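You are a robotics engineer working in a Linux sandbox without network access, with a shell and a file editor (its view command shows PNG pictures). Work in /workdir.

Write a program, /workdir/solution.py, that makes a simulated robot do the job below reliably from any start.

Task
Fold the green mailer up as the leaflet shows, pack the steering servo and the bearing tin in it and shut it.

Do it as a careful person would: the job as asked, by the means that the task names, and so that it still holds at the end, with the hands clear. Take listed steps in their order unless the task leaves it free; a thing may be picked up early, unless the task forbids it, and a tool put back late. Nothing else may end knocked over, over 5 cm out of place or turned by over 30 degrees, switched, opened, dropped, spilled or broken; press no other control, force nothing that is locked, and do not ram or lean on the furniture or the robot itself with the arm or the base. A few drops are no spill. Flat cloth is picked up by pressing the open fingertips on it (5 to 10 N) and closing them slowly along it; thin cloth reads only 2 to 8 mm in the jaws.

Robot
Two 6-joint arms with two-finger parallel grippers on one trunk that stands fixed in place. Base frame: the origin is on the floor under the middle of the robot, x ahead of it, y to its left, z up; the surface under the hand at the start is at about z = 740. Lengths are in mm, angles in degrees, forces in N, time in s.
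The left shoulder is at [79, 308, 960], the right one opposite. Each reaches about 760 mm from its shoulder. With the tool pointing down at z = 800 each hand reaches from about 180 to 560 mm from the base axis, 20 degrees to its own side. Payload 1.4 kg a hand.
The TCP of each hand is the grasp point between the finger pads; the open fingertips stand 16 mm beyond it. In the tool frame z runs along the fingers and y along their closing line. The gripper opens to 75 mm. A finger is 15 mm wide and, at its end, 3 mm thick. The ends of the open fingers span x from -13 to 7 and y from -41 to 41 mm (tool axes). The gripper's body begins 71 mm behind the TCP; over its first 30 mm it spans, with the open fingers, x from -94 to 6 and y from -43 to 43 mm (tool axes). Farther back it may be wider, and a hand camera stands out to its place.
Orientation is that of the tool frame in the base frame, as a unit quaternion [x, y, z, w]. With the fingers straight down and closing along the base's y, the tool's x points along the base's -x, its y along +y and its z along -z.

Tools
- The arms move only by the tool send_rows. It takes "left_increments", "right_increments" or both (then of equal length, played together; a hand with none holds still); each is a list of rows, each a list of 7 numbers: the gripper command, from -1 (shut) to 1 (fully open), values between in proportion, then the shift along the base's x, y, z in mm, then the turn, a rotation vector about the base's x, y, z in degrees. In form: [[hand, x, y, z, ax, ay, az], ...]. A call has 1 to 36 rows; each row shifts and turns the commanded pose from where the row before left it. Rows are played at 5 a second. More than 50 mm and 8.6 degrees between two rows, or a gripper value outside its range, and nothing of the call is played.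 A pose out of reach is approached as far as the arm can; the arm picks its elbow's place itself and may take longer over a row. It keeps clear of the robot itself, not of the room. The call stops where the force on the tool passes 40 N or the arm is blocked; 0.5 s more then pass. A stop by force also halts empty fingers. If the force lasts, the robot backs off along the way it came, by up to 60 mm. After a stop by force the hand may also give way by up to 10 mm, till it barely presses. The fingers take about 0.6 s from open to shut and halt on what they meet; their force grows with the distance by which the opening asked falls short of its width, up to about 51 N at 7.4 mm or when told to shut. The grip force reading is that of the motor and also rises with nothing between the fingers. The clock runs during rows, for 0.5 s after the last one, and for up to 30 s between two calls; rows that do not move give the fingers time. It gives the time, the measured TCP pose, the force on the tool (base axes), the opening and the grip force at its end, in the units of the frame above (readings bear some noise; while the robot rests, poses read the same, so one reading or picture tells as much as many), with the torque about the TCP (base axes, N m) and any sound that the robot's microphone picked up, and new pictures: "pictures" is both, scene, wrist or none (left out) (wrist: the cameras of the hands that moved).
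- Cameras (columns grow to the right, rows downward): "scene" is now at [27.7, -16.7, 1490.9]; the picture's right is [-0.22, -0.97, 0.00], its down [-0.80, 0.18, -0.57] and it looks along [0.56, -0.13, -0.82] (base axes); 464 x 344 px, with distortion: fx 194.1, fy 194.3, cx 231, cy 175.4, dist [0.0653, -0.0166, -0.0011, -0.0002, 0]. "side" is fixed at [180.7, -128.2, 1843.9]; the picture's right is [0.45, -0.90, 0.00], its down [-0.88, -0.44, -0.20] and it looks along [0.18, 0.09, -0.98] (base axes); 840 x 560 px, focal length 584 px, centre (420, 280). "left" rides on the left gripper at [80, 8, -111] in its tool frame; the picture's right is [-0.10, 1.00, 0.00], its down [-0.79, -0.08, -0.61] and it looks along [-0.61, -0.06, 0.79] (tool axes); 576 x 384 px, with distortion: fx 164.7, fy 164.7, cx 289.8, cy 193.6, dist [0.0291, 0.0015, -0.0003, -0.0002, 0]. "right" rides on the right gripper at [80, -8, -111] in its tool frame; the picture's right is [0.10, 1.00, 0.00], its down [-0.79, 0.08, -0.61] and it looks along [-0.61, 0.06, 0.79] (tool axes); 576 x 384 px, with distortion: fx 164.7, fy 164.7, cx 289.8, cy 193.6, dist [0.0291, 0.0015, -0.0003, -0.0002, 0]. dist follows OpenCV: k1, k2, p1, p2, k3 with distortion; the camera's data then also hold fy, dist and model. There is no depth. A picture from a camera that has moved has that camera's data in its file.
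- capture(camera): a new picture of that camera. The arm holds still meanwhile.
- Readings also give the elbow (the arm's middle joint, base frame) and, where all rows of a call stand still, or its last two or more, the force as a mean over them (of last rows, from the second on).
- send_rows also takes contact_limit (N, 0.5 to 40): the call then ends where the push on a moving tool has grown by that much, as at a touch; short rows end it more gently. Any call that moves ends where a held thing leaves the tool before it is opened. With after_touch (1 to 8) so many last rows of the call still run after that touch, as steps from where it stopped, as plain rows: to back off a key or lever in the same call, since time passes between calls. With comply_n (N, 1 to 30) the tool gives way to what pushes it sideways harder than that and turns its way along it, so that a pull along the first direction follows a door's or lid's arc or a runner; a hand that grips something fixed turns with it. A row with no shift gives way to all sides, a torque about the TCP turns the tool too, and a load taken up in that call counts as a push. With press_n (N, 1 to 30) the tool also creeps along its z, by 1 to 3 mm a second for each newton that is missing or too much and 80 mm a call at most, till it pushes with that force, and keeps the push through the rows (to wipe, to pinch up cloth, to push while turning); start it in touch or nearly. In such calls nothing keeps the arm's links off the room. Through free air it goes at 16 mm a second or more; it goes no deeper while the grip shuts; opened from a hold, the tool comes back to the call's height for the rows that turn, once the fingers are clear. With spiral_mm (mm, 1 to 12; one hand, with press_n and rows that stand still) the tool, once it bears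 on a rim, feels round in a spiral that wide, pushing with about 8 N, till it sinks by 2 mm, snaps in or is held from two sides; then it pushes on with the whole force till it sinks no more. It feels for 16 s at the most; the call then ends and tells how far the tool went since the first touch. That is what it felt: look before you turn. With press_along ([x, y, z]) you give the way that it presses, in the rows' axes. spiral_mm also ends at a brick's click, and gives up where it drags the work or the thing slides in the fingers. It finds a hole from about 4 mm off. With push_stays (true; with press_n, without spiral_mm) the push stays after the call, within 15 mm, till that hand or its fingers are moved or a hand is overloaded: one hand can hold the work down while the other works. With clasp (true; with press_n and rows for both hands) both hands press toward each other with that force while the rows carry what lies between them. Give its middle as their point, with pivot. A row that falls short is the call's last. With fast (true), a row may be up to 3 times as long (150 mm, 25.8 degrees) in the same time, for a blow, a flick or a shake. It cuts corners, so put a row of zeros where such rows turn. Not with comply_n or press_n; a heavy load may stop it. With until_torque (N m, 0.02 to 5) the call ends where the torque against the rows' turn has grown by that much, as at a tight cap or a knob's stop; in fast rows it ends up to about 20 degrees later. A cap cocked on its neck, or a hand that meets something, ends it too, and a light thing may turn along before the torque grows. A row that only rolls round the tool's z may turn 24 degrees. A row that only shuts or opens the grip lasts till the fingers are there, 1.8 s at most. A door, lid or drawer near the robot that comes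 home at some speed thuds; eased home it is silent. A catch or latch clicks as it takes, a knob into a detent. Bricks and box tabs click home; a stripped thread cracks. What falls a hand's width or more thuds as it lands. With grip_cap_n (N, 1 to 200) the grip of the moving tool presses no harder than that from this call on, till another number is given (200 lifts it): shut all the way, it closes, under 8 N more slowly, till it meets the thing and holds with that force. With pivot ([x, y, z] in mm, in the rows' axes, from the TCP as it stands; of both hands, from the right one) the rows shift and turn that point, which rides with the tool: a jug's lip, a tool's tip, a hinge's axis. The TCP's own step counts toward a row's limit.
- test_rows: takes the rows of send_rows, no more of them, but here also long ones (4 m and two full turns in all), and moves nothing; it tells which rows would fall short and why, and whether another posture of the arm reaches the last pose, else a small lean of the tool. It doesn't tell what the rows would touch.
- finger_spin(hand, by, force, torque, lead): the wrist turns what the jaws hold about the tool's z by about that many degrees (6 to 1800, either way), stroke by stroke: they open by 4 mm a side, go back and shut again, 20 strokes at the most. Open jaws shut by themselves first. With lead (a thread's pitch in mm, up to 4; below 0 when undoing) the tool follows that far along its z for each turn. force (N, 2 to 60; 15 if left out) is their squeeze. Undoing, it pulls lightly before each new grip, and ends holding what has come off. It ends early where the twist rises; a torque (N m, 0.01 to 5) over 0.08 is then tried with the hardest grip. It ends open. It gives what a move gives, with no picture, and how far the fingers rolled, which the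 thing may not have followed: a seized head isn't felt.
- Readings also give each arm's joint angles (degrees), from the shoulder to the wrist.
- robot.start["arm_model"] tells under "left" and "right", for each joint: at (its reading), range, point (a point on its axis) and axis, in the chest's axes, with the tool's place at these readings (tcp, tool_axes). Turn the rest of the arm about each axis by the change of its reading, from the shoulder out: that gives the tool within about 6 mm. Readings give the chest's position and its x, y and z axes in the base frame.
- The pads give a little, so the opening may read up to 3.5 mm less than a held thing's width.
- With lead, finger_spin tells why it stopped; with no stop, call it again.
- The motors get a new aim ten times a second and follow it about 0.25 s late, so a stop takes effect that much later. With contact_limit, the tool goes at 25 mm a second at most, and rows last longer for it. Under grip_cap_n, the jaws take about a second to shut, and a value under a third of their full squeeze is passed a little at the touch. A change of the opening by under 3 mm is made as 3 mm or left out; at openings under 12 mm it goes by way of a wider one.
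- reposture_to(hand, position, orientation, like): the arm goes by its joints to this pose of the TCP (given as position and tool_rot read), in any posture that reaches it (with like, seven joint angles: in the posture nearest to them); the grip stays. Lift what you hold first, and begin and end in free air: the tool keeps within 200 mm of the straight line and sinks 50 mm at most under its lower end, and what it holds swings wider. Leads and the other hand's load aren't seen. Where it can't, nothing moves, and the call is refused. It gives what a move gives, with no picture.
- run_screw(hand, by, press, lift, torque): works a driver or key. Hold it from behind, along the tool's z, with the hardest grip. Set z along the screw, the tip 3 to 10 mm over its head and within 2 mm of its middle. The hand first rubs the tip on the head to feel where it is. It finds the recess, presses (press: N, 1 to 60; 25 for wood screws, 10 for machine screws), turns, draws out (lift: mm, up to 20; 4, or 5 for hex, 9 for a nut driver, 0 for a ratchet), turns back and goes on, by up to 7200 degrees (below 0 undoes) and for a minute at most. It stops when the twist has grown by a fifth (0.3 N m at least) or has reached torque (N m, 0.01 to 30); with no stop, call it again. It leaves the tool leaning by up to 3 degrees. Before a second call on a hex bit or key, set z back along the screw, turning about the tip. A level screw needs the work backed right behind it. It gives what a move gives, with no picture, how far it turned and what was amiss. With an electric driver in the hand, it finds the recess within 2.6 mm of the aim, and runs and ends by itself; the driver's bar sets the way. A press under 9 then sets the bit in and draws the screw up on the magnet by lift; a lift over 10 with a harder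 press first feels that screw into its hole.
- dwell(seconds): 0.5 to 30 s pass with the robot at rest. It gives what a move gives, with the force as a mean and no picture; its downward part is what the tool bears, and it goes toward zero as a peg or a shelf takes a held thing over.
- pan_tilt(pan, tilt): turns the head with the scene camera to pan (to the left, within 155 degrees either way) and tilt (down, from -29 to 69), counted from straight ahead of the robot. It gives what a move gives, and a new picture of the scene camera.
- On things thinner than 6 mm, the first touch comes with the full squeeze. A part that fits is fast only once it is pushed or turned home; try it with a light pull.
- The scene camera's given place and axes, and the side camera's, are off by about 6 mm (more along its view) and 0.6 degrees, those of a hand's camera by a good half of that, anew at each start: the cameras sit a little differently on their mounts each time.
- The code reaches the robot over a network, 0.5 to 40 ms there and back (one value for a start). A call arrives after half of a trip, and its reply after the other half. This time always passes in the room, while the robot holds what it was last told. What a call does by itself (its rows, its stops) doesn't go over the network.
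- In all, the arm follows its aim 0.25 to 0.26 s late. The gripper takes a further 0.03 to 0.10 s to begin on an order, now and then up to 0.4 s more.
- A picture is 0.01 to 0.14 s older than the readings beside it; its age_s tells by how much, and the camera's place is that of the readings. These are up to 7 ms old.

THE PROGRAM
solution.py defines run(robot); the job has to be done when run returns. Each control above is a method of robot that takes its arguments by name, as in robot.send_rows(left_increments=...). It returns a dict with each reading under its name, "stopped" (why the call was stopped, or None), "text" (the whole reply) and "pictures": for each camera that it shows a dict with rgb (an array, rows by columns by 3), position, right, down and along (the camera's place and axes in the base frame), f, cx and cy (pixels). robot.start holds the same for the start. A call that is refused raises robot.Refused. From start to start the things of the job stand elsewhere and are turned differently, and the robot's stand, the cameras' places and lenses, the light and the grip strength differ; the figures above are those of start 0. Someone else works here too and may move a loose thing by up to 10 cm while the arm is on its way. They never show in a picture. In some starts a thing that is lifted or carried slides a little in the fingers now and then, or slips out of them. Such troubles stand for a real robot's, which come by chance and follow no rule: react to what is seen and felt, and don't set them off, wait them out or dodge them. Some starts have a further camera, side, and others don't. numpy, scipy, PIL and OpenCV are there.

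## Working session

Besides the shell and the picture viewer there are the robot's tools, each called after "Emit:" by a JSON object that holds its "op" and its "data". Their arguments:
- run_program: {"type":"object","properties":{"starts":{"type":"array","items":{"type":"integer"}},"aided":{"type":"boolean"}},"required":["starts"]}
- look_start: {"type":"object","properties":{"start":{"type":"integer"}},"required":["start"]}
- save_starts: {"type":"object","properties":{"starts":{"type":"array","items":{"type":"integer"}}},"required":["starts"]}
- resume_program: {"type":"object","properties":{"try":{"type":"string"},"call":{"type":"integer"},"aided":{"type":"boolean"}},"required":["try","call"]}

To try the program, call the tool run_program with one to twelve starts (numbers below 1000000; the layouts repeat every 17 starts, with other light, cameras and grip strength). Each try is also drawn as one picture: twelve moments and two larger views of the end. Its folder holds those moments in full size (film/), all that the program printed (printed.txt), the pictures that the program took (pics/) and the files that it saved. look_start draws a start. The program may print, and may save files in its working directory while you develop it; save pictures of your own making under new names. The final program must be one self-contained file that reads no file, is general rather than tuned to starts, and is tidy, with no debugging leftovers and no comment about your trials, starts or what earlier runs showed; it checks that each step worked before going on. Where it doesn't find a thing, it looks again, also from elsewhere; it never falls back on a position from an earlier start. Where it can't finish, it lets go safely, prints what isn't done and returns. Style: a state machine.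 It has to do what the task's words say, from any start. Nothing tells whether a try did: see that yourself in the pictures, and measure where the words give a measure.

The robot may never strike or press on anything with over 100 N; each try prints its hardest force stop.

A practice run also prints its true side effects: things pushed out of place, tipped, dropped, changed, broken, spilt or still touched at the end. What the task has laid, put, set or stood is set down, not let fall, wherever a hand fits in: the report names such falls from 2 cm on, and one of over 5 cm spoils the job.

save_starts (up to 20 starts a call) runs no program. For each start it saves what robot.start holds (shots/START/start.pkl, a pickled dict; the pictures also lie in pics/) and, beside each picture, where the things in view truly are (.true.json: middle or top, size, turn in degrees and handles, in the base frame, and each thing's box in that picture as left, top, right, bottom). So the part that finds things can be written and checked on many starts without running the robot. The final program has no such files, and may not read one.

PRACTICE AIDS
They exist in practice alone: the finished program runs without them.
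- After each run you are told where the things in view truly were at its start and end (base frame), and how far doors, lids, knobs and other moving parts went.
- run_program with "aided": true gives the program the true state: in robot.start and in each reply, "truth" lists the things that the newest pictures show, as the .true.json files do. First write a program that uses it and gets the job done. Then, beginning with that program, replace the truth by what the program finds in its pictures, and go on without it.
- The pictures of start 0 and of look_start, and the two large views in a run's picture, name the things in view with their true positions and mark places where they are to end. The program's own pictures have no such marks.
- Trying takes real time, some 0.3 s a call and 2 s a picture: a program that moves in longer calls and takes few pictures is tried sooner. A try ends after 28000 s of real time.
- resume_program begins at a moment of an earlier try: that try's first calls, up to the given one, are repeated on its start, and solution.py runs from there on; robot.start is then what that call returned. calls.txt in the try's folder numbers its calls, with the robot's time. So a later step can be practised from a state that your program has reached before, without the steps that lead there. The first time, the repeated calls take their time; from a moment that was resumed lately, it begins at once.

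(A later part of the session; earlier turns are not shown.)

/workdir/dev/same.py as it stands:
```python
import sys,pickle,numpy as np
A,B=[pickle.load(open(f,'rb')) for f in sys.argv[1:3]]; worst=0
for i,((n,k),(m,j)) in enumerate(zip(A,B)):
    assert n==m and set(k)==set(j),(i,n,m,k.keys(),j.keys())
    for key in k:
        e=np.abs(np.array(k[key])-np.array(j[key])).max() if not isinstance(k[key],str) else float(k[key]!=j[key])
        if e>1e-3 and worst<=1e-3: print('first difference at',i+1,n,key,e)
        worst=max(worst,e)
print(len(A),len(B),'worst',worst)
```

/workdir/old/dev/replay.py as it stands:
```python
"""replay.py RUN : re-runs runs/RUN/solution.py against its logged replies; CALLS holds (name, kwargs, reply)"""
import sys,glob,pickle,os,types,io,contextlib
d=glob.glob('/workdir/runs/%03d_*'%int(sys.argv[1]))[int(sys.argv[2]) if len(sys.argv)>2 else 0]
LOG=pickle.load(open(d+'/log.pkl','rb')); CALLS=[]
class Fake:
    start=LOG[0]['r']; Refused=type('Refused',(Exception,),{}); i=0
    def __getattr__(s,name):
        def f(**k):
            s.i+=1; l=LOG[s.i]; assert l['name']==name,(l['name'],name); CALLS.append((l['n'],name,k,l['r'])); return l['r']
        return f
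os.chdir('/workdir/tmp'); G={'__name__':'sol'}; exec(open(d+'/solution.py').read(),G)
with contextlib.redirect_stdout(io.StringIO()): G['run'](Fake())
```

```bash
cd /workdir; md5sum solution.py
```

```text
8b29d1fc722a32c30b3b910795bb55ce  solution.py
```

Emit:
{"op": "run_program", "data": {"starts": [1001,1002,1003,1004,1005,1006,1007,1008,1009,1010]}}

```text
start 1001: the program ran to its end; ended at 971 s after 466 calls; force stops 0; side effects: none; picture: runs/083_start1001/film.png
truly, at the start (base frame, mm): green mailer middle [364.0, -44.0, 741.0], turned -73.0 degrees; steering servo middle [481.0, 223.0, 750.0], turned -75.0 degrees; green mailer inside top [367.0, -43.0, 743.0], turned -73.0 degrees; bearing tin middle [467.0, -410.0, 748.0], turned -74.0 degrees; green mailer right front ear middle [318.0, -175.0, 741.0], turned to -0.0 degrees (shut 90.0, open 0.0); green mailer right outer wall middle [400.0, -159.0, 741.0], turned to -0.0 degrees (shut 90.0, open 0.0); green mailer right wall top middle [409.0, -191.0, 741.0], turned to 0.0 degrees (shut 90.0, open 0.0); green mailer right inner wall middle [419.0, -221.0, 741.0], turned to 0.0 degrees (shut 90.0, open 0.0); green mailer front wall middle [284.0, -69.0, 741.0], turned to 0.0 degrees (shut 90.0, open 0.0); green mailer right back ear middle [475.0, -126.0, 741.0], turned to 0.0 degrees (shut 90.0, open 0.0); green mailer back wall middle [443.0, -19.0, 741.0], turned to -0.0 degrees (shut 90.0, open 0.0); green mailer right lid wing middle [552.0, -91.0, 741.0], turned to 0.0 degrees (shut 90.0, open 0.0); green mailer left front ear middle [252.0, 37.0, 741.0], turned to -0.0 degrees (shut 90.0, open 0.0); green mailer lid middle [521.0, 5.0, 741.0], turned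 to -0.0 degrees (shut 90.0, open 0.0); green mailer left outer wall middle [328.0, 71.0, 741.0], turned to -0.0 degrees (shut 90.0, open 0.0); green mailer left back ear middle [409.0, 86.0, 741.0], turned to 0.0 degrees (shut 90.0, open 0.0)
truly, at the end (base frame, mm): green mailer middle [397.0, 29.0, 741.0], turned -89.0 degrees; steering servo middle [403.0, 434.0, 750.0], turned -1.0 degrees; green mailer inside top [401.0, 29.0, 743.0], turned -89.0 degrees; bearing tin middle [467.0, -410.0, 748.0], turned -74.0 degrees; green mailer left inner wall middle [395.0, 214.0, 755.0], turned to 0.1 degrees (shut 90.0, open 0.0); green mailer left wall top middle [395.0, 182.0, 751.0], turned to 0.2 degrees (shut 90.0, open 0.0); green mailer left outer wall middle [396.0, 149.0, 746.0], turned to 8.4 degrees (shut 90.0, open 0.0); green mailer left front ear middle [365.0, 118.0, 770.0], turned to 84.9 degrees (shut 90.0, open 0.0); green mailer left lid wing middle [452.0, 131.0, 853.0], turned to 1.1 degrees (shut 90.0, open 0.0); green mailer right lid wing middle [455.0, -71.0, 853.0], turned to 1.4 degrees (shut 90.0, open 0.0); green mailer left back ear middle [427.0, 120.0, 770.0], turned to 82.5 degrees (shut 90.0, open 0.0); green mailer right wall top middle [398.0, -59.0, 801.0], turned to 80.8 degrees (shut 90.0, open 0.0); green mailer right front ear middle [367.0, -59.0, 770.0], turned to 89.5 degrees (shut 90.0, open 0.0); green mailer right outer wall middle [398.0, -62.0, 771.0], turned to 89.6 degrees (shut 90.0, open 0.0); green mailer right inner wall middle [398.0, -55.0, 773.0], turned to 98.5 degrees (shut 90.0, open 0.0)
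truly, parts that move: green mailer right front ear turns from 90 (shut) to 0 (open) degrees: -0 at the start, -13.7 to 140.5 on the way, 89.5 at the end; green mailer right outer wall turns from 90 (shut) to 0 (open) degrees: -0 at the start, -0 to 90.4 on the way, 89.6 at the end; green mailer right wall top turns from 90 (shut) to 0 (open) degrees: 0 at the start, 0 to 82.5 on the way, 80.8 at the end; green mailer right inner wall turns from 90 (shut) to 0 (open) degrees: 0 at the start, 0 to 111.4 on the way, 98.5 at the end; green mailer front wall turns from 90 (shut) to 0 (open) degrees: 0 at the start, 0 to 141.4 on the way, 88.7 at the end; green mailer right back ear turns from 90 (shut) to 0 (open) degrees: 0 at the start, -11.4 to 137.4 on the way, 89.5 at the end; green mailer back wall turns from 90 (shut) to 0 (open) degrees: -0 at the start, -0 to 90.5 on the way, 88.5 at the end; green mailer right lid wing turns from 90 (shut) to 0 (open) degrees: 0 at the start, 0 to 2.7 on the way, 1.4 at the end
make_side: row 19 (row 19: the arm would meet the other arm; short by 3.0 mm and 1.0 degrees)
shift: something is in the way
shift: something is in the way
shift: something is in the way
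shift: something is in the way
shift: something is in the way
shift: something is in the way
shift: something is in the way
shift: something is in the way
Gave up at the step shift. Not done: folding the box, packing the steering servo, packing the bearing tin, shutting the lid.

start 1002: the program ran to its end; ended at 1165 s after 532 calls; force stops 0; side effects: none; picture: runs/083_start1002/film.png
truly, at the start (base frame, mm): green mailer middle [246.0, -22.0, 741.0], turned -122.0 degrees; steering servo middle [349.0, 315.0, 750.0], turned -114.0 degrees; green mailer inside top [249.0, -24.0, 743.0], turned -122.0 degrees; bearing tin middle [337.0, -327.0, 748.0], turned -58.0 degrees; green mailer left wall top middle [328.0, 108.0, 741.0], turned to 0.0 degrees (shut 90.0, open 0.0); green mailer left outer wall middle [310.0, 80.0, 741.0], turned to -0.0 degrees (shut 90.0, open 0.0); green mailer right lid wing middle [332.0, -196.0, 741.0], turned to 0.0 degrees (shut 90.0, open 0.0); green mailer left inner wall middle [345.0, 135.0, 741.0], turned to 0.0 degrees (shut 90.0, open 0.0); green mailer lid middle [386.0, -110.0, 741.0], turned to -0.0 degrees (shut 90.0, open 0.0); green mailer left front ear middle [236.0, 116.0, 741.0], turned to -0.0 degrees (shut 90.0, open 0.0); green mailer left back ear middle [375.0, 28.0, 741.0], turned to 0.0 degrees (shut 90.0, open 0.0); green mailer tuck flap middle [452.0, -152.0, 741.0], turned to -0.0 degrees (shut 90.0, open 0.0); green mailer right back ear middle [256.0, -160.0, 741.0], turned to 0.0 degrees (shut 90.0, open 0.0); green mailer back wall middle [317.0, -67.0, 741.0], turned to -0.0 degrees (shut 90.0, open 0.0); green mailer front wall middle [176.0, 23.0, 741.0],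 turned to 0.0 degrees (shut 90.0, open 0.0); green mailer left lid wing middle [440.0, -25.0, 741.0], turned to 0.0 degrees (shut 90.0, open 0.0)
truly, at the end (base frame, mm): green mailer middle [390.0, 23.0, 741.0], turned -100.0 degrees; steering servo middle [406.0, 49.0, 753.0], turned 171.0 degrees; bearing tin middle [388.0, -4.0, 751.0], turned -131.0 degrees; green mailer left front ear middle [376.0, 114.0, 770.0], turned to 89.5 degrees (shut 90.0, open 0.0); green mailer left wall top middle [406.0, 109.0, 801.0], turned to 84.4 degrees (shut 90.0, open 0.0); orange phase lead middle [603.0, -459.0, 750.0]; green mailer left outer wall middle [407.0, 112.0, 771.0], turned to 89.6 degrees (shut 90.0, open 0.0); green mailer left inner wall middle [405.0, 105.0, 772.0], turned to 94.8 degrees (shut 90.0, open 0.0); blue phase lead middle [604.0, 417.0, 750.0]; green mailer left lid wing middle [406.0, 101.0, 777.0], turned to 89.0 degrees (shut 90.0, open 0.0); yellow phase lead middle [603.0, 507.0, 750.0]; green mailer right wall top middle [374.0, -63.0, 801.0], turned to 80.0 degrees (shut 90.0, open 0.0); green mailer right outer wall middle [374.0, -67.0, 771.0], turned to 89.6 degrees (shut 90.0, open 0.0); green mailer left back ear middle [435.0, 104.0, 769.0], turned to 89.5 degrees (shut 90.0, open 0.0); green mailer right inner wall middle [375.0, -60.0, 773.0], turned to 99.2 degrees (shut 90.0, open 0.0); second lead board middle [628.0, -459.0, 743.0], turned -90.0 degrees
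truly, parts that move: green mailer left wall top turns from 90 (shut) to 0 (open) degrees: 0 at the start, 0 to 98.5 on the way, 84.4 at the end; green mailer left outer wall turns from 90 (shut) to 0 (open) degrees: -0 at the start, -0 to 90.4 on the way, 89.6 at the end; green mailer right lid wing turns from 90 (shut) to 0 (open) degrees: 0 at the start, 0 to 158.3 on the way, 94.2 at the end; green mailer left inner wall turns from 90 (shut) to 0 (open) degrees: 0 at the start, 0 to 110 on the way, 94.8 at the end; green mailer lid turns from 90 (shut) to 0 (open) degrees: -0 at the start, -0.6 to 91.3 on the way, 91.3 at the end; green mailer left front ear turns from 90 (shut) to 0 (open) degrees: -0 at the start, -18.9 to 145 on the way, 89.5 at the end; green mailer left back ear turns from 90 (shut) to 0 (open) degrees: 0 at the start, -0.8 to 140.4 on the way, 89.5 at the end; green mailer tuck flap turns from 90 (shut) to 0 (open) degrees: -0 at the start, -1.6 to 137.3 on the way, 88.3 at the end
The mailer is folded, packed and shut.

start 1003: the program ran to its end; ended at 1103 s after 502 calls; force stops 0; side effects: none; picture: runs/083_start1003/film.png
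truly, at the start (base frame, mm): green mailer middle [383.0, -140.0, 741.0], turned -120.0 degrees; steering servo middle [473.0, 240.0, 750.0], turned -125.0 degrees; green mailer inside top [386.0, -142.0, 743.0], turned -120.0 degrees; bearing tin middle [466.0, -376.0, 748.0], turned -86.0 degrees; green mailer right inner wall middle [290.0, -301.0, 741.0], turned to 0.0 degrees (shut 90.0, open 0.0); green mailer right wall top middle [306.0, -273.0, 741.0], turned to 0.0 degrees (shut 90.0, open 0.0); green mailer right outer wall middle [323.0, -244.0, 741.0], turned to -0.0 degrees (shut 90.0, open 0.0); green mailer right back ear middle [399.0, -277.0, 741.0], turned to 0.0 degrees (shut 90.0, open 0.0); green mailer right front ear middle [256.0, -195.0, 741.0], turned to -0.0 degrees (shut 90.0, open 0.0); green mailer right lid wing middle [476.0, -310.0, 741.0], turned to 0.0 degrees (shut 90.0, open 0.0)
truly, at the end (base frame, mm): green mailer middle [393.0, 12.0, 741.0], turned -96.0 degrees; steering servo middle [397.0, 35.0, 753.0], turned 176.0 degrees; green mailer inside top [397.0, 11.0, 743.0], turned -96.0 degrees; bearing tin middle [393.0, -16.0, 751.0], turned -155.0 degrees; green mailer left front ear middle [372.0, 102.0, 770.0], turned to 89.5 degrees (shut 90.0, open 0.0); green mailer left wall top middle [402.0, 99.0, 801.0], turned to 83.1 degrees (shut 90.0, open 0.0); green mailer left outer wall middle [403.0, 102.0, 771.0], turned to 89.6 degrees (shut 90.0, open 0.0); green mailer right wall top middle [383.0, -75.0, 801.0], turned to 78.9 degrees (shut 90.0, open 0.0); green mailer left inner wall middle [402.0, 95.0, 772.0], turned to 96.2 degrees (shut 90.0, open 0.0); green mailer right front ear middle [353.0,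 -72.0, 770.0], turned to 89.5 degrees (shut 90.0, open 0.0); green mailer left lid wing middle [402.0, 89.0, 777.0], turned to 95.9 degrees (shut 90.0, open 0.0); green mailer right outer wall middle [383.0, -79.0, 771.0], turned to 89.6 degrees (shut 90.0, open 0.0); green mailer right inner wall middle [383.0, -72.0, 773.0], turned to 100.3 degrees (shut 90.0, open 0.0); green mailer left back ear middle [432.0, 96.0, 769.0], turned to 89.5 degrees (shut 90.0, open 0.0); green mailer right lid wing middle [385.0, -65.0, 777.0], turned to 95.9 degrees (shut 90.0, open 0.0); green mailer right back ear middle [412.0, -79.0, 769.0], turned to 89.5 degrees (shut 90.0, open 0.0)
truly, parts that move: green mailer right inner wall turns from 90 (shut) to 0 (open) degrees: 0 at the start, -1.3 to 112.5 on the way, 100.3 at the end; green mailer right wall top turns from 90 (shut) to 0 (open) degrees: 0 at the start, -6.8 to 80.5 on the way, 78.9 at the end; green mailer right outer wall turns from 90 (shut) to 0 (open) degrees: -0 at the start, -0.4 to 90.4 on the way, 89.6 at the end; green mailer right back ear turns from 90 (shut) to 0 (open) degrees: 0 at the start, -10.1 to 136.8 on the way, 89.5 at the end; green mailer right front ear turns from 90 (shut) to 0 (open) degrees: -0 at the start, -18.6 to 143.2 on the way, 89.5 at the end; green mailer right lid wing turns from 90 (shut) to 0 (open) degrees: 0 at the start, 0 to 160.6 on the way, 95.9 at the end; green mailer back wall turns from 90 (shut) to 0 (open) degrees: -0 at the start, -0.1 to 91.3 on the way, 91.1 at the end; green mailer front wall turns from 90 (shut) to 0 (open) degrees: 0 at the start, 0 to 143 on the way, 89.3 at the end
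The mailer is folded, packed and shut.

start 1004: the program ran to its end; ended at 1139 s after 516 calls; force stops 0; side effects: none; picture: runs/083_start1004/film.png
truly, at the start (base frame, mm): green mailer middle [347.0, -81.0, 741.0], turned -75.0 degrees; steering servo middle [400.0, 230.0, 750.0], turned -81.0 degrees; green mailer inside top [351.0, -80.0, 743.0], turned -75.0 degrees; bearing tin middle [402.0, -412.0, 748.0], turned -112.0 degrees; green mailer left wall top middle [309.0, 68.0, 741.0], turned to 0.0 degrees (shut 90.0, open 0.0); green mailer left outer wall middle [317.0, 36.0, 741.0], turned to -0.0 degrees (shut 90.0, open 0.0); green mailer left front ear middle [240.0, 6.0, 741.0], turned to -0.0 degrees (shut 90.0, open 0.0); green mailer left inner wall middle [301.0, 99.0, 741.0], turned to 0.0 degrees (shut 90.0, open 0.0); green mailer left back ear middle [399.0, 47.0, 741.0], turned to 0.0 degrees (shut 90.0, open 0.0); green mailer right inner wall middle [394.0, -260.0, 741.0], turned to 0.0 degrees (shut 90.0, open 0.0); green mailer front wall middle [267.0, -102.0, 741.0], turned to 0.0 degrees (shut 90.0, open 0.0); green mailer right wall top middle [386.0, -229.0, 741.0], turned to 0.0 degrees (shut 90.0, open 0.0); green mailer right front ear middle [296.0, -209.0, 741.0], turned to -0.0 degrees (shut 90.0, open 0.0); green mailer right outer wall middle [377.0, -197.0, 741.0], turned to -0.0 degrees (shut 90.0, open 0.0); green mailer back wall middle [428.0, -60.0, 741.0], turned to -0.0 degrees (shut 90.0, open 0.0); green mailer left lid wing middle [482.0, 59.0, 741.0], turned to 0.0 degrees (shut 90.0, open 0.0)
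truly, at the end (base frame, mm): green mailer middle [401.0, 9.0, 741.0], turned -100.0 degrees; green mailer inside top [405.0, 8.0, 743.0], turned -100.0 degrees; bearing tin middle [401.0, -19.0, 751.0], turned -124.0 degrees; green mailer left front ear middle [385.0, 100.0, 770.0], turned to 89.5 degrees (shut 90.0, open 0.0); green mailer left wall top middle [416.0, 95.0, 801.0], turned to 82.6 degrees (shut 90.0, open 0.0); green mailer right wall top middle [386.0, -78.0, 801.0], turned to 81.7 degrees (shut 90.0, open 0.0); green mailer left outer wall middle [416.0, 98.0, 771.0], turned to 89.6 degrees (shut 90.0, open 0.0); green mailer right front ear middle [355.0, -72.0, 770.0], turned to 89.5 degrees (shut 90.0, open 0.0); green mailer right outer wall middle [385.0, -81.0, 771.0], turned to 89.6 degrees (shut 90.0, open 0.0); green mailer left inner wall middle [415.0, 91.0, 772.0], turned to 96.6 degrees (shut 90.0, open 0.0); green mailer right inner wall middle [386.0, -74.0, 773.0], turned to 97.5 degrees (shut 90.0, open 0.0); green mailer left lid wing middle [415.0, 85.0, 777.0], turned to 95.8 degrees (shut 90.0, open 0.0); green mailer right lid wing middle [388.0, -68.0, 777.0], turned to 95.3 degrees (shut 90.0, open 0.0); green mailer right back ear middle [415.0, -83.0, 769.0], turned to 89.5 degrees (shut 90.0, open 0.0); green mailer left back ear middle [445.0, 90.0, 769.0], turned to 89.5 degrees (shut 90.0, open 0.0)
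truly, parts that move: green mailer left wall top turns from 90 (shut) to 0 (open) degrees: 0 at the start, -2.5 to 98.8 on the way, 82.6 at the end; green mailer left outer wall turns from 90 (shut) to 0 (open) degrees: -0 at the start, -0 to 90.4 on the way, 89.6 at the end; green mailer left front ear turns from 90 (shut) to 0 (open) degrees: -0 at the start, -13.9 to 144.6 on the way, 89.5 at the end; green mailer left inner wall turns from 90 (shut) to 0 (open) degrees: 0 at the start, -0.8 to 110.4 on the way, 96.6 at the end; green mailer left back ear turns from 90 (shut) to 0 (open) degrees: 0 at the start, -1 to 138.9 on the way, 89.5 at the end; green mailer right inner wall turns from 90 (shut) to 0 (open) degrees: 0 at the start, 0 to 111.9 on the way, 97.5 at the end; green mailer front wall turns from 90 (shut) to 0 (open) degrees: 0 at the start, 0 to 141.5 on the way, 89.2 at the end; green mailer right wall top turns from 90 (shut) to 0 (open) degrees: 0 at the start, 0 to 90.2 on the way, 81.7 at the end
The mailer is folded, packed and shut.

start 1005: the program ran to its end; ended at 1164 s after 551 calls; force stops 0; side effects: none; picture: runs/083_start1005/film.png
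truly, at the start (base frame, mm): green mailer middle [443.0, 142.0, 741.0], turned -102.0 degrees; steering servo middle [431.0, 402.0, 750.0], turned -120.0 degrees; green mailer inside top [447.0, 141.0, 743.0], turned -102.0 degrees; bearing tin middle [463.0, -229.0, 748.0], turned -66.0 degrees; green mailer left front ear middle [385.0, 268.0, 741.0], turned to -0.0 degrees (shut 90.0, open 0.0); green mailer left wall top middle [474.0, 292.0, 741.0], turned to 0.0 degrees (shut 90.0, open 0.0); green mailer left inner wall middle [481.0, 324.0, 741.0], turned to 0.0 degrees (shut 90.0, open 0.0); green mailer left outer wall middle [467.0, 260.0, 741.0], turned to -0.0 degrees (shut 90.0, open 0.0); green mailer front wall middle [361.0, 159.0, 741.0], turned to 0.0 degrees (shut 90.0, open 0.0); green mailer right front ear middle [340.0, 50.0, 741.0], turned to -0.0 degrees (shut 90.0, open 0.0); green mailer right inner wall middle [405.0, -40.0, 741.0], turned to 0.0 degrees (shut 90.0, open 0.0); green mailer left back ear middle [546.0, 234.0, 741.0], turned to 0.0 degrees (shut 90.0, open 0.0); green mailer right wall top middle [411.0, -8.0, 741.0], turned to 0.0 degrees (shut 90.0, open 0.0); green mailer right outer wall middle [418.0, 24.0, 741.0], turned to -0.0 degrees (shut 90.0, open 0.0); green mailer back wall middle [525.0, 125.0, 741.0], turned to -0.0 degrees (shut 90.0, open 0.0); green mailer left lid wing middle [626.0, 207.0, 741.0], turned to 0.0 degrees (shut 90.0, open 0.0)
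truly, at the end (base frame, mm): green mailer middle [396.0, 5.0, 741.0], turned -96.0 degrees; steering servo middle [408.0, 31.0, 753.0], turned 176.0 degrees; bearing tin middle [397.0, -25.0, 751.0], turned -74.0 degrees; green mailer left wall top middle [406.0, 93.0, 801.0], turned to 84.1 degrees (shut 90.0, open 0.0); green mailer left front ear middle [375.0, 96.0, 770.0], turned to 89.5 degrees (shut 90.0, open 0.0); green mailer right wall top middle [387.0, -82.0, 801.0], turned to 80.5 degrees (shut 90.0, open 0.0); green mailer right front ear middle [357.0, -79.0, 770.0], turned to 89.5 degrees (shut 90.0, open 0.0); green mailer left outer wall middle [406.0, 96.0, 771.0], turned to 89.6 degrees (shut 90.0, open 0.0); green mailer right outer wall middle [387.0, -85.0, 771.0], turned to 89.6 degrees (shut 90.0, open 0.0); green mailer left inner wall middle [405.0, 89.0, 772.0], turned to 95.2 degrees (shut 90.0, open 0.0); green mailer right inner wall middle [388.0, -78.0, 773.0], turned to 98.7 degrees (shut 90.0, open 0.0); green mailer left lid wing middle [406.0, 83.0, 777.0], turned to 93.7 degrees (shut 90.0, open 0.0); green mailer right lid wing middle [389.0, -73.0, 777.0], turned to 91.7 degrees (shut 90.0, open 0.0); green mailer right back ear middle [417.0, -85.0, 769.0], turned to 89.5 degrees (shut 90.0, open 0.0)
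truly, parts that move: green mailer left front ear turns from 90 (shut) to 0 (open) degrees: -0 at the start, -20.7 to 144.9 on the way, 89.5 at the end; green mailer left wall top turns from 90 (shut) to 0 (open) degrees: 0 at the start, 0 to 98.9 on the way, 84.1 at the end; green mailer left inner wall turns from 90 (shut) to 0 (open) degrees: 0 at the start, 0 to 110.2 on the way, 95.2 at the end; green mailer left outer wall turns from 90 (shut) to 0 (open) degrees: -0 at the start, -0 to 90.4 on the way, 89.6 at the end; green mailer front wall turns from 90 (shut) to 0 (open) degrees: 0 at the start, 0 to 143.8 on the way, 89.3 at the end; green mailer right front ear turns from 90 (shut) to 0 (open) degrees: -0 at the start, -20.7 to 145.4 on the way, 89.5 at the end; green mailer right inner wall turns from 90 (shut) to 0 (open) degrees: 0 at the start, -0.5 to 112.1 on the way, 98.7 at the end; green mailer left back ear turns from 90 (shut) to 0 (open) degrees: 0 at the start, -0.9 to 142.6 on the way, 89.5 at the end
The mailer is folded, packed and shut.

start 1006: the program ran to its end; ended at 1461 s after 746 calls; force stops 2, the hardest at 40 N; side effects: none; picture: runs/083_start1006/film.png
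truly, at the start (base frame, mm): green mailer middle [306.0, 51.0, 741.0], turned -63.0 degrees; steering servo middle [428.0, 345.0, 750.0], turned -89.0 degrees; green mailer inside top [310.0, 52.0, 743.0], turned -63.0 degrees; bearing tin middle [385.0, -256.0, 748.0], turned -71.0 degrees; green mailer left back ear middle [328.0, 187.0, 741.0], turned to 0.0 degrees (shut 90.0, open 0.0); green mailer left lid wing middle [407.0, 217.0, 741.0], turned to 0.0 degrees (shut 90.0, open 0.0); green mailer left wall top middle [235.0, 187.0, 741.0], turned to 0.0 degrees (shut 90.0, open 0.0); green mailer left inner wall middle [221.0, 215.0, 741.0], turned to 0.0 degrees (shut 90.0, open 0.0); green mailer left outer wall middle [251.0, 157.0, 741.0], turned to -0.0 degrees (shut 90.0, open 0.0); green mailer right front ear middle [285.0, -86.0, 741.0], turned to -0.0 degrees (shut 90.0, open 0.0); green mailer back wall middle [380.0, 89.0, 741.0], turned to -0.0 degrees (shut 90.0, open 0.0); green mailer right wall top middle [377.0, -86.0, 741.0], turned to 0.0 degrees (shut 90.0, open 0.0); green mailer right outer wall middle [362.0, -56.0, 741.0], turned to -0.0 degrees (shut 90.0, open 0.0); green mailer right inner wall middle [392.0, -114.0, 741.0], turned to 0.0 degrees (shut 90.0, open 0.0); green mailer lid middle [453.0, 127.0, 741.0], turned to -0.0 degrees (shut 90.0, open 0.0); green mailer left front ear middle [182.0, 111.0, 741.0], turned to -0.0 degrees (shut 90.0, open 0.0)
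truly, at the end (base frame, mm): green mailer middle [384.0, 19.0, 741.0], turned -105.0 degrees; steering servo middle [403.0, 44.0, 753.0], turned -13.0 degrees; green mailer inside top [387.0, 18.0, 743.0], turned -105.0 degrees; bearing tin middle [380.0, -7.0, 751.0], turned -104.0 degrees; green mailer left front ear middle [377.0, 112.0, 770.0], turned to 89.5 degrees (shut 90.0, open 0.0); green mailer left wall top middle [406.0, 104.0, 801.0], turned to 84.4 degrees (shut 90.0, open 0.0); green mailer left outer wall middle [407.0, 107.0, 771.0], turned to 89.6 degrees (shut 90.0, open 0.0); green mailer right wall top middle [361.0, -65.0, 801.0], turned to 79.3 degrees (shut 90.0, open 0.0); green mailer left inner wall middle [405.0, 100.0, 772.0], turned to 94.9 degrees (shut 90.0, open 0.0); green mailer left lid wing middle [404.0, 94.0, 777.0], turned to 94.5 degrees (shut 90.0, open 0.0); green mailer right outer wall middle [360.0, -69.0, 771.0], turned to 89.6 degrees (shut 90.0, open 0.0); green mailer right front ear middle [331.0, -58.0, 770.0], turned to 89.5 degrees (shut 90.0, open 0.0); green mailer right inner wall middle [362.0, -62.0, 773.0], turned to 99.9 degrees (shut 90.0, open 0.0); green mailer right back ear middle [390.0, -73.0, 769.0], turned to 89.5 degrees (shut 90.0, open 0.0); green mailer left back ear middle [435.0, 96.0, 769.0], turned to 89.5 degrees (shut 90.0, open 0.0); green mailer right lid wing middle [364.0, -56.0, 777.0], turned to 94.2 degrees (shut 90.0, open 0.0)
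truly, parts that move: green mailer left back ear turns from 90 (shut) to 0 (open) degrees: 0 at the start, -1 to 139.7 on the way, 89.5 at the end; green mailer left lid wing turns from 90 (shut) to 0 (open) degrees: 0 at the start, 0 to 158 on the way, 94.5 at the end; green mailer left wall top turns from 90 (shut) to 0 (open) degrees: 0 at the start, -2.7 to 98.5 on the way, 84.4 at the end; green mailer left inner wall turns from 90 (shut) to 0 (open) degrees: 0 at the start, -0.8 to 110 on the way, 94.9 at the end; green mailer left outer wall turns from 90 (shut) to 0 (open) degrees: -0 at the start, -4.4 to 90.4 on the way, 89.6 at the end; green mailer right front ear turns from 90 (shut) to 0 (open) degrees: -0 at the start, -20.2 to 141.8 on the way, 89.5 at the end; green mailer back wall turns from 90 (shut) to 0 (open) degrees: -0 at the start, -0 to 91.3 on the way, 91.1 at the end; green mailer right wall top turns from 90 (shut) to 0 (open) degrees: 0 at the start, -0.2 to 85.4 on the way, 79.3 at the end
learn: row 9 (row 9: the arm would meet the robot's body; short by 4.0 mm and 2.0 degrees)
learn: row 9 (row 9: the arm would meet the robot's body; short by 4.0 mm and 3.0 degrees)
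recover: row 2 (row 2: the arm would meet the robot's body; short by 34.0 mm and 0.0 degrees)
recover: row 2 (row 2: the arm would meet the robot's body; short by 38.0 mm and 1.0 degrees)
recover: row 2 (row 2: the arm would meet the robot's body; short by 39.0 mm and 1.0 degrees)
recover: row 2 (row 2: the arm would meet the robot's body; short by 34.0 mm and 0.0 degrees)
recover: row 2 (row 2: the arm would meet the robot's body; short by 31.0 mm and 0.0 degrees)
recover: row 2 (row 2: the arm would meet the robot's body; short by 35.0 mm and 1.0 degrees)
recover: row 2 (row 2: the arm would meet the robot's body; short by 30.0 mm and 0.0 degrees)
recover: row 2 (row 2: the arm would meet the robot's body; short by 34.0 mm and 1.0 degrees)
recover: row 2 (row 2: the arm would meet the robot's body; short by 34.0 mm and 1.0 degrees)
recover: row 2 (row 2: the arm would meet the robot's body; short by 23.0 mm and 0.0 degrees)
recover: row 2 (row 2: the arm would meet the robot's body; short by 39.0 mm and 0.0 degrees)
learn: row 9 (row 9: the arm would meet the robot's body; short by 3.0 mm and 2.0 degrees)
recover: row 2 (row 2: the arm would meet the robot's body; short by 9.0 mm and 0.0 degrees)
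recover: row 2 (row 2: the arm would meet the robot's body; short by 43.0 mm and 1.0 degrees)
recover: row 2 (row 2: the arm would meet the robot's body; short by 39.0 mm and 1.0 degrees)
crack_front: stopped in row 10 (left hand): the force on the tool passed its limit at 40 N (the readings are from after the stop); the commanded pose is now the measured one
slide: something is in the way
raise_back: stopped in row 7 (left hand): the force on the tool passed its limit at 40 N (the readings are from after the stop); the commanded pose is now the measured one
pack: the mailer has moved
The mailer is folded, packed and shut.

start 1007: the program ran to its end; ended at 1153 s after 548 calls; force stops 0; side effects: none; picture: runs/083_start1007/film.png
truly, at the start (base frame, mm): green mailer middle [408.0, -49.0, 741.0], turned -134.0 degrees; steering servo middle [515.0, 273.0, 750.0], turned -80.0 degrees; green mailer inside top [411.0, -52.0, 743.0], turned -134.0 degrees; bearing tin middle [532.0, -377.0, 748.0], turned -70.0 degrees; green mailer right inner wall middle [279.0, -182.0, 741.0], turned to 0.0 degrees (shut 90.0, open 0.0); green mailer right lid wing middle [457.0, -237.0, 741.0], turned to 0.0 degrees (shut 90.0, open 0.0); green mailer right wall top middle [302.0, -159.0, 741.0], turned to -0.0 degrees (shut 90.0, open 0.0); green mailer right back ear middle [390.0, -186.0, 741.0], turned to 0.0 degrees (shut 90.0, open 0.0); green mailer left front ear middle [427.0, 88.0, 741.0], turned to -0.0 degrees (shut 90.0, open 0.0); green mailer right outer wall middle [324.0, -136.0, 741.0], turned to -0.0 degrees (shut 90.0, open 0.0)
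truly, at the end (base frame, mm): green mailer middle [385.0, 4.0, 741.0], turned -100.0 degrees; steering servo middle [398.0, 34.0, 753.0], turned -2.0 degrees; green mailer inside top [388.0, 4.0, 743.0], turned -100.0 degrees; bearing tin middle [386.0, -24.0, 751.0], turned -122.0 degrees; green mailer right wall top middle [369.0, -82.0, 801.0], turned to 79.1 degrees (shut 90.0, open 0.0); green mailer left front ear middle [370.0, 96.0, 770.0], turned to 89.5 degrees (shut 90.0, open 0.0); green mailer left wall top middle [400.0, 91.0, 801.0], turned to 83.9 degrees (shut 90.0, open 0.0); green mailer right front ear middle [339.0, -77.0, 770.0], turned to 89.5 degrees (shut 90.0, open 0.0); green mailer right outer wall middle [368.0, -85.0, 771.0], turned to 89.6 degrees (shut 90.0, open 0.0); green mailer left outer wall middle [401.0, 94.0, 771.0], turned to 89.6 degrees (shut 90.0, open 0.0); green mailer right inner wall middle [370.0, -78.0, 773.0], turned to 100.1 degrees (shut 90.0, open 0.0); green mailer left inner wall middle [399.0, 87.0, 772.0], turned to 95.4 degrees (shut 90.0, open 0.0); green mailer right lid wing middle [372.0, -72.0, 777.0], turned to 94.5 degrees (shut 90.0, open 0.0); green mailer right back ear middle [398.0, -87.0, 769.0], turned to 89.5 degrees (shut 90.0, open 0.0); green mailer left lid wing middle [399.0, 81.0, 777.0], turned to 95.0 degrees (shut 90.0, open 0.0); green mailer left back ear middle [429.0, 85.0, 769.0], turned to 89.5 degrees (shut 90.0, open 0.0)
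truly, parts that move: green mailer right inner wall turns from 90 (shut) to 0 (open) degrees: 0 at the start, -0.4 to 111.6 on the way, 100.1 at the end; green mailer right lid wing turns from 90 (shut) to 0 (open) degrees: 0 at the start, 0 to 158.1 on the way, 94.5 at the end; green mailer right wall top turns from 90 (shut) to 0 (open) degrees: -0 at the start, -3.6 to 88.3 on the way, 79.1 at the end; green mailer right back ear turns from 90 (shut) to 0 (open) degrees: 0 at the start, -11.3 to 137.2 on the way, 89.5 at the end; green mailer left front ear turns from 90 (shut) to 0 (open) degrees: -0 at the start, -21 to 144.5 on the way, 89.5 at the end; green mailer right outer wall turns from 90 (shut) to 0 (open) degrees: -0 at the start, -0.5 to 90.4 on the way, 89.6 at the end; green mailer right front ear turns from 90 (shut) to 0 (open) degrees: -0 at the start, -21 to 145.7 on the way, 89.5 at the end; green mailer back wall turns from 90 (shut) to 0 (open) degrees: -0 at the start, -0 to 91.3 on the way, 91.2 at the end
pack: the bearing tin isn't in the jaws
The mailer is folded, packed and shut.

start 1008: the program ran to its end; ended at 1174 s after 551 calls; force stops 0; side effects: none; picture: runs/083_start1008/film.png
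truly, at the start (base frame, mm): green mailer middle [265.0, 93.0, 741.0], turned -96.0 degrees; steering servo middle [334.0, 384.0, 750.0], turned -64.0 degrees; green mailer inside top [269.0, 93.0, 743.0], turned -96.0 degrees; bearing tin middle [353.0, -258.0, 748.0], turned -113.0 degrees; green mailer right outer wall middle [252.0, -26.0, 741.0], turned to -0.0 degrees (shut 90.0, open 0.0); green mailer right wall top middle [249.0, -59.0, 741.0], turned to 0.0 degrees (shut 90.0, open 0.0); green mailer left back ear middle [358.0, 195.0, 741.0], turned to 0.0 degrees (shut 90.0, open 0.0); green mailer left outer wall middle [277.0, 213.0, 741.0], turned to -0.0 degrees (shut 90.0, open 0.0); green mailer left wall top middle [281.0, 246.0, 741.0], turned to 0.0 degrees (shut 90.0, open 0.0); green mailer right back ear middle [335.0, -26.0, 741.0], turned to 0.0 degrees (shut 90.0, open 0.0); green mailer right inner wall middle [245.0, -91.0, 741.0], turned to 0.0 degrees (shut 90.0, open 0.0); green mailer left inner wall middle [284.0, 278.0, 741.0], turned to 0.0 degrees (shut 90.0, open 0.0); green mailer right front ear middle [171.0, -9.0, 741.0], turned to -0.0 degrees (shut 90.0, open 0.0); green mailer left lid wing middle [440.0, 177.0, 741.0], turned to 0.0 degrees (shut 90.0, open 0.0); green mailer left front ear middle [195.0, 213.0, 741.0], turned to -0.0 degrees (shut 90.0, open 0.0); green mailer back wall middle [348.0, 85.0, 741.0], turned to -0.0 degrees (shut 90.0, open 0.0)
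truly, at the end (base frame, mm): green mailer middle [387.0, 7.0, 741.0], turned -107.0 degrees; steering servo middle [409.0, 38.0, 753.0], turned -8.0 degrees; green mailer right wall top middle [362.0, -77.0, 801.0], turned to 79.2 degrees (shut 90.0, open 0.0); green mailer left front ear middle [383.0, 99.0, 770.0], turned to 89.5 degrees (shut 90.0, open 0.0); blue phase lead middle [604.0, 467.0, 750.0]; green mailer left wall top middle [412.0, 91.0, 801.0], turned to 86.1 degrees (shut 90.0, open 0.0); orange phase lead middle [603.0, -409.0, 750.0]; green mailer right outer wall middle [361.0, -80.0, 771.0], turned to 89.6 degrees (shut 90.0, open 0.0); green mailer right front ear middle [332.0, -68.0, 770.0], turned to 89.5 degrees (shut 90.0, open 0.0); green mailer right inner wall middle [363.0, -74.0, 773.0], turned to 100.0 degrees (shut 90.0, open 0.0); green mailer right back ear middle [390.0, -86.0, 769.0], turned to 89.5 degrees (shut 90.0, open 0.0); green mailer left outer wall middle [413.0, 94.0, 771.0], turned to 89.5 degrees (shut 90.0, open 0.0); green mailer right lid wing middle [365.0, -68.0, 777.0], turned to 95.1 degrees (shut 90.0, open 0.0); yellow phase lead middle [603.0, 557.0, 750.0]; green mailer left inner wall middle [411.0, 87.0, 772.0], turned to 93.2 degrees (shut 90.0, open 0.0); green mailer left lid wing middle [410.0, 83.0, 777.0], turned to 89.0 degrees (shut 90.0, open 0.0)
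truly, parts that move: green mailer right outer wall turns from 90 (shut) to 0 (open) degrees: -0 at the start, -0.3 to 90.4 on the way, 89.6 at the end; green mailer right wall top turns from 90 (shut) to 0 (open) degrees: 0 at the start, -2.5 to 89.3 on the way, 79.2 at the end; green mailer left back ear turns from 90 (shut) to 0 (open) degrees: 0 at the start, -0.6 to 141.7 on the way, 89.5 at the end; green mailer left outer wall turns from 90 (shut) to 0 (open) degrees: -0 at the start, -0 to 90.4 on the way, 89.5 at the end; green mailer left wall top turns from 90 (shut) to 0 (open) degrees: 0 at the start, -0.1 to 98.9 on the way, 86.1 at the end; green mailer right back ear turns from 90 (shut) to 0 (open) degrees: 0 at the start, -11.1 to 137.1 on the way, 89.5 at the end; green mailer right inner wall turns from 90 (shut) to 0 (open) degrees: 0 at the start, -0.6 to 112.6 on the way, 100 at the end; green mailer left inner wall turns from 90 (shut) to 0 (open) degrees: 0 at the start, -0.1 to 107.8 on the way, 93.2 at the end
The mailer is folded, packed and shut.

start 1009: the program ran to its end; ended at 1179 s after 535 calls; force stops 0; side effects: none; picture: runs/083_start1009/film.png
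truly, at the start (base frame, mm): green mailer middle [451.0, -69.0, 741.0], turned -84.0 degrees; steering servo middle [493.0, 266.0, 750.0], turned -95.0 degrees; green mailer inside top [455.0, -68.0, 743.0], turned -84.0 degrees; bearing tin middle [521.0, -368.0, 748.0], turned -95.0 degrees; green mailer left front ear middle [358.0, 33.0, 741.0], turned to -0.0 degrees (shut 90.0, open 0.0); green mailer left wall top middle [435.0, 84.0, 741.0], turned to 0.0 degrees (shut 90.0, open 0.0); green mailer left inner wall middle [432.0, 116.0, 741.0], turned to 0.0 degrees (shut 90.0, open 0.0); green mailer left outer wall middle [439.0, 51.0, 741.0], turned to -0.0 degrees (shut 90.0, open 0.0); green mailer right front ear middle [381.0, -188.0, 741.0], turned to -0.0 degrees (shut 90.0, open 0.0); green mailer front wall middle [369.0, -78.0, 741.0], turned to 0.0 degrees (shut 90.0, open 0.0); green mailer left back ear middle [521.0, 50.0, 741.0], turned to 0.0 degrees (shut 90.0, open 0.0); green mailer right outer wall middle [464.0, -189.0, 741.0], turned to -0.0 degrees (shut 90.0, open 0.0); green mailer right wall top middle [468.0, -221.0, 741.0], turned to 0.0 degrees (shut 90.0, open 0.0); green mailer right inner wall middle [471.0, -253.0, 741.0], turned to 0.0 degrees (shut 90.0, open 0.0); green mailer back wall middle [535.0, -60.0, 741.0], turned to -0.0 degrees (shut 90.0, open 0.0); green mailer right back ear middle [545.0, -171.0, 741.0], turned to 0.0 degrees (shut 90.0, open 0.0)
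truly, at the end (base frame, mm): green mailer middle [393.0, 3.0, 741.0], turned -103.0 degrees; steering servo middle [409.0, 33.0, 753.0], turned -8.0 degrees; green mailer inside top [397.0, 3.0, 743.0], turned -103.0 degrees; bearing tin middle [390.0, -23.0, 751.0], turned -141.0 degrees; green mailer right wall top middle [374.0, -82.0, 801.0], turned to 80.9 degrees (shut 90.0, open 0.0); green mailer left front ear middle [383.0, 96.0, 770.0], turned to 89.5 degrees (shut 90.0, open 0.0); green mailer left wall top middle [413.0, 89.0, 801.0], turned to 84.1 degrees (shut 90.0, open 0.0); green mailer right outer wall middle [373.0, -85.0, 771.0], turned to 89.6 degrees (shut 90.0, open 0.0); green mailer right front ear middle [344.0, -75.0, 770.0], turned to 89.5 degrees (shut 90.0, open 0.0); green mailer right inner wall middle [374.0, -78.0, 773.0], turned to 98.3 degrees (shut 90.0, open 0.0); green mailer left outer wall middle [414.0, 92.0, 771.0], turned to 89.6 degrees (shut 90.0, open 0.0); green mailer right back ear middle [403.0, -89.0, 769.0], turned to 89.5 degrees (shut 90.0, open 0.0); green mailer right lid wing middle [377.0, -73.0, 777.0], turned to 93.5 degrees (shut 90.0, open 0.0); green mailer left inner wall middle [412.0, 85.0, 772.0], turned to 95.2 degrees (shut 90.0, open 0.0); green mailer left lid wing middle [412.0, 79.0, 777.0], turned to 93.9 degrees (shut 90.0, open 0.0)
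truly, parts that move: green mailer left front ear turns from 90 (shut) to 0 (open) degrees: -0 at the start, -18.3 to 145.6 on the way, 89.5 at the end; green mailer left wall top turns from 90 (shut) to 0 (open) degrees: 0 at the start, -3.6 to 98.6 on the way, 84.1 at the end; green mailer left inner wall turns from 90 (shut) to 0 (open) degrees: 0 at the start, -0.6 to 107.3 on the way, 95.2 at the end; green mailer left outer wall turns from 90 (shut) to 0 (open) degrees: -0 at the start, -1.7 to 90.4 on the way, 89.6 at the end; green mailer right front ear turns from 90 (shut) to 0 (open) degrees: -0 at the start, -18.3 to 142.4 on the way, 89.5 at the end; green mailer front wall turns from 90 (shut) to 0 (open) degrees: 0 at the start, 0 to 143 on the way, 89.2 at the end; green mailer left back ear turns from 90 (shut) to 0 (open) degrees: 0 at the start, -0.9 to 141.9 on the way, 89.5 at the end; green mailer right outer wall turns from 90 (shut) to 0 (open) degrees: -0 at the start, -0 to 90.4 on the way, 89.6 at the end
The mailer is folded, packed and shut.

start 1010: the program ran to its end; ended at 1084 s after 483 calls; force stops 0; side effects: none; picture: runs/083_start1010/film.png
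truly, at the start (base frame, mm): green mailer middle [460.0, 140.0, 741.0], turned -36.0 degrees; steering servo middle [474.0, 420.0, 750.0], turned -112.0 degrees; green mailer inside top [463.0, 143.0, 743.0], turned -36.0 degrees; bearing tin middle [490.0, -228.0, 748.0], turned -78.0 degrees; green mailer left lid wing middle [475.0, 333.0, 741.0], turned to 0.0 degrees (shut 90.0, open 0.0); green mailer left inner wall middle [309.0, 248.0, 741.0], turned to 0.0 degrees (shut 90.0, open 0.0); green mailer left back ear middle [418.0, 271.0, 741.0], turned to 0.0 degrees (shut 90.0, open 0.0); green mailer left wall top middle [336.0, 229.0, 741.0], turned to 0.0 degrees (shut 90.0, open 0.0); green mailer left outer wall middle [362.0, 210.0, 741.0], turned to -0.0 degrees (shut 90.0, open 0.0)
truly, at the end (base frame, mm): green mailer middle [400.0, 9.0, 741.0], turned -102.0 degrees; steering servo middle [409.0, 37.0, 753.0], turned 171.0 degrees; green mailer inside top [403.0, 8.0, 743.0], turned -102.0 degrees; bearing tin middle [398.0, -21.0, 751.0], turned -91.0 degrees; green mailer left front ear middle [387.0, 101.0, 770.0], turned to 89.5 degrees (shut 90.0, open 0.0); green mailer left wall top middle [417.0, 95.0, 801.0], turned to 83.3 degrees (shut 90.0, open 0.0); green mailer right wall top middle [382.0, -77.0, 801.0], turned to 81.8 degrees (shut 90.0, open 0.0); green mailer left outer wall middle [418.0, 98.0, 771.0], turned to 89.6 degrees (shut 90.0, open 0.0); green mailer right outer wall middle [381.0, -80.0, 771.0], turned to 89.6 degrees (shut 90.0, open 0.0); green mailer right front ear middle [352.0, -71.0, 770.0], turned to 89.5 degrees (shut 90.0, open 0.0); green mailer left inner wall middle [416.0, 91.0, 772.0], turned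 to 95.9 degrees (shut 90.0, open 0.0); green mailer left lid wing middle [416.0, 85.0, 777.0], turned to 94.2 degrees (shut 90.0, open 0.0); green mailer right inner wall middle [383.0, -73.0, 772.0], turned to 97.5 degrees (shut 90.0, open 0.0); green mailer right lid wing middle [385.0, -68.0, 777.0], turned to 92.1 degrees (shut 90.0, open 0.0); green mailer right back ear middle [411.0, -83.0, 769.0], turned to 89.5 degrees (shut 90.0, open 0.0)
truly, parts that move: green mailer left lid wing turns from 90 (shut) to 0 (open) degrees: 0 at the start, 0 to 157.5 on the way, 94.2 at the end; green mailer left inner wall turns from 90 (shut) to 0 (open) degrees: 0 at the start, -0.6 to 106.7 on the way, 95.9 at the end; green mailer left back ear turns from 90 (shut) to 0 (open) degrees: 0 at the start, -0.9 to 139.8 on the way, 89.5 at the end; green mailer left wall top turns from 90 (shut) to 0 (open) degrees: 0 at the start, -4.8 to 99.3 on the way, 83.3 at the end; green mailer left outer wall turns from 90 (shut) to 0 (open) degrees: -0 at the start, -0.2 to 90.4 on the way, 89.6 at the end; green mailer left front ear turns from 90 (shut) to 0 (open) degrees: -0 at the start, -16.9 to 146.8 on the way, 89.5 at the end; green mailer back wall turns from 90 (shut) to 0 (open) degrees: -0 at the start, -0 to 91.3 on the way, 91.1 at the end; green mailer lid turns from 90 (shut) to 0 (open) degrees: -0 at the start, -0.1 to 91.4 on the way, 91.4 at the end
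The mailer is folded, packed and shut.
```

```bash
cd /workdir && md5sum solution.py; ls runs/083_start1001 runs/083_start1001/film; python3 - <<'E'
import cv2,glob,numpy as np
ims=[]
for s in range(1001,1011):
    f=sorted(glob.glob('/workdir/runs/083_start%d/pics/*_scene.png'%s),key=lambda f:int(f.split('/')[-1].split('_')[0]))[-1]
    im=cv2.resize(cv2.imread(f)[130:250,165:305],None,fx=2.2,fy=2.2,interpolation=cv2.INTER_CUBIC); cv2.putText(im,str(s),(4,18),0,.6,(0,0,255),2); ims.append(im)
cv2.imwrite('/workdir/tmp/v.png',np.vstack([np.hstack(ims[:5]),np.hstack(ims[5:])]))
E
```

```text
8b29d1fc722a32c30b3b910795bb55ce  solution.py
runs/083_start1001:
calls.txt
film
film.png
pics
printed.txt
solution.py

runs/083_start1001/film:
00_0s.png
01_69s.png
02_123s.png
03_228s.png
04_422s.png
05_571s.png
06_701s.png
07_822s.png
08_883s.png
09_919s.png
10_944s.png
11_971s.png
```

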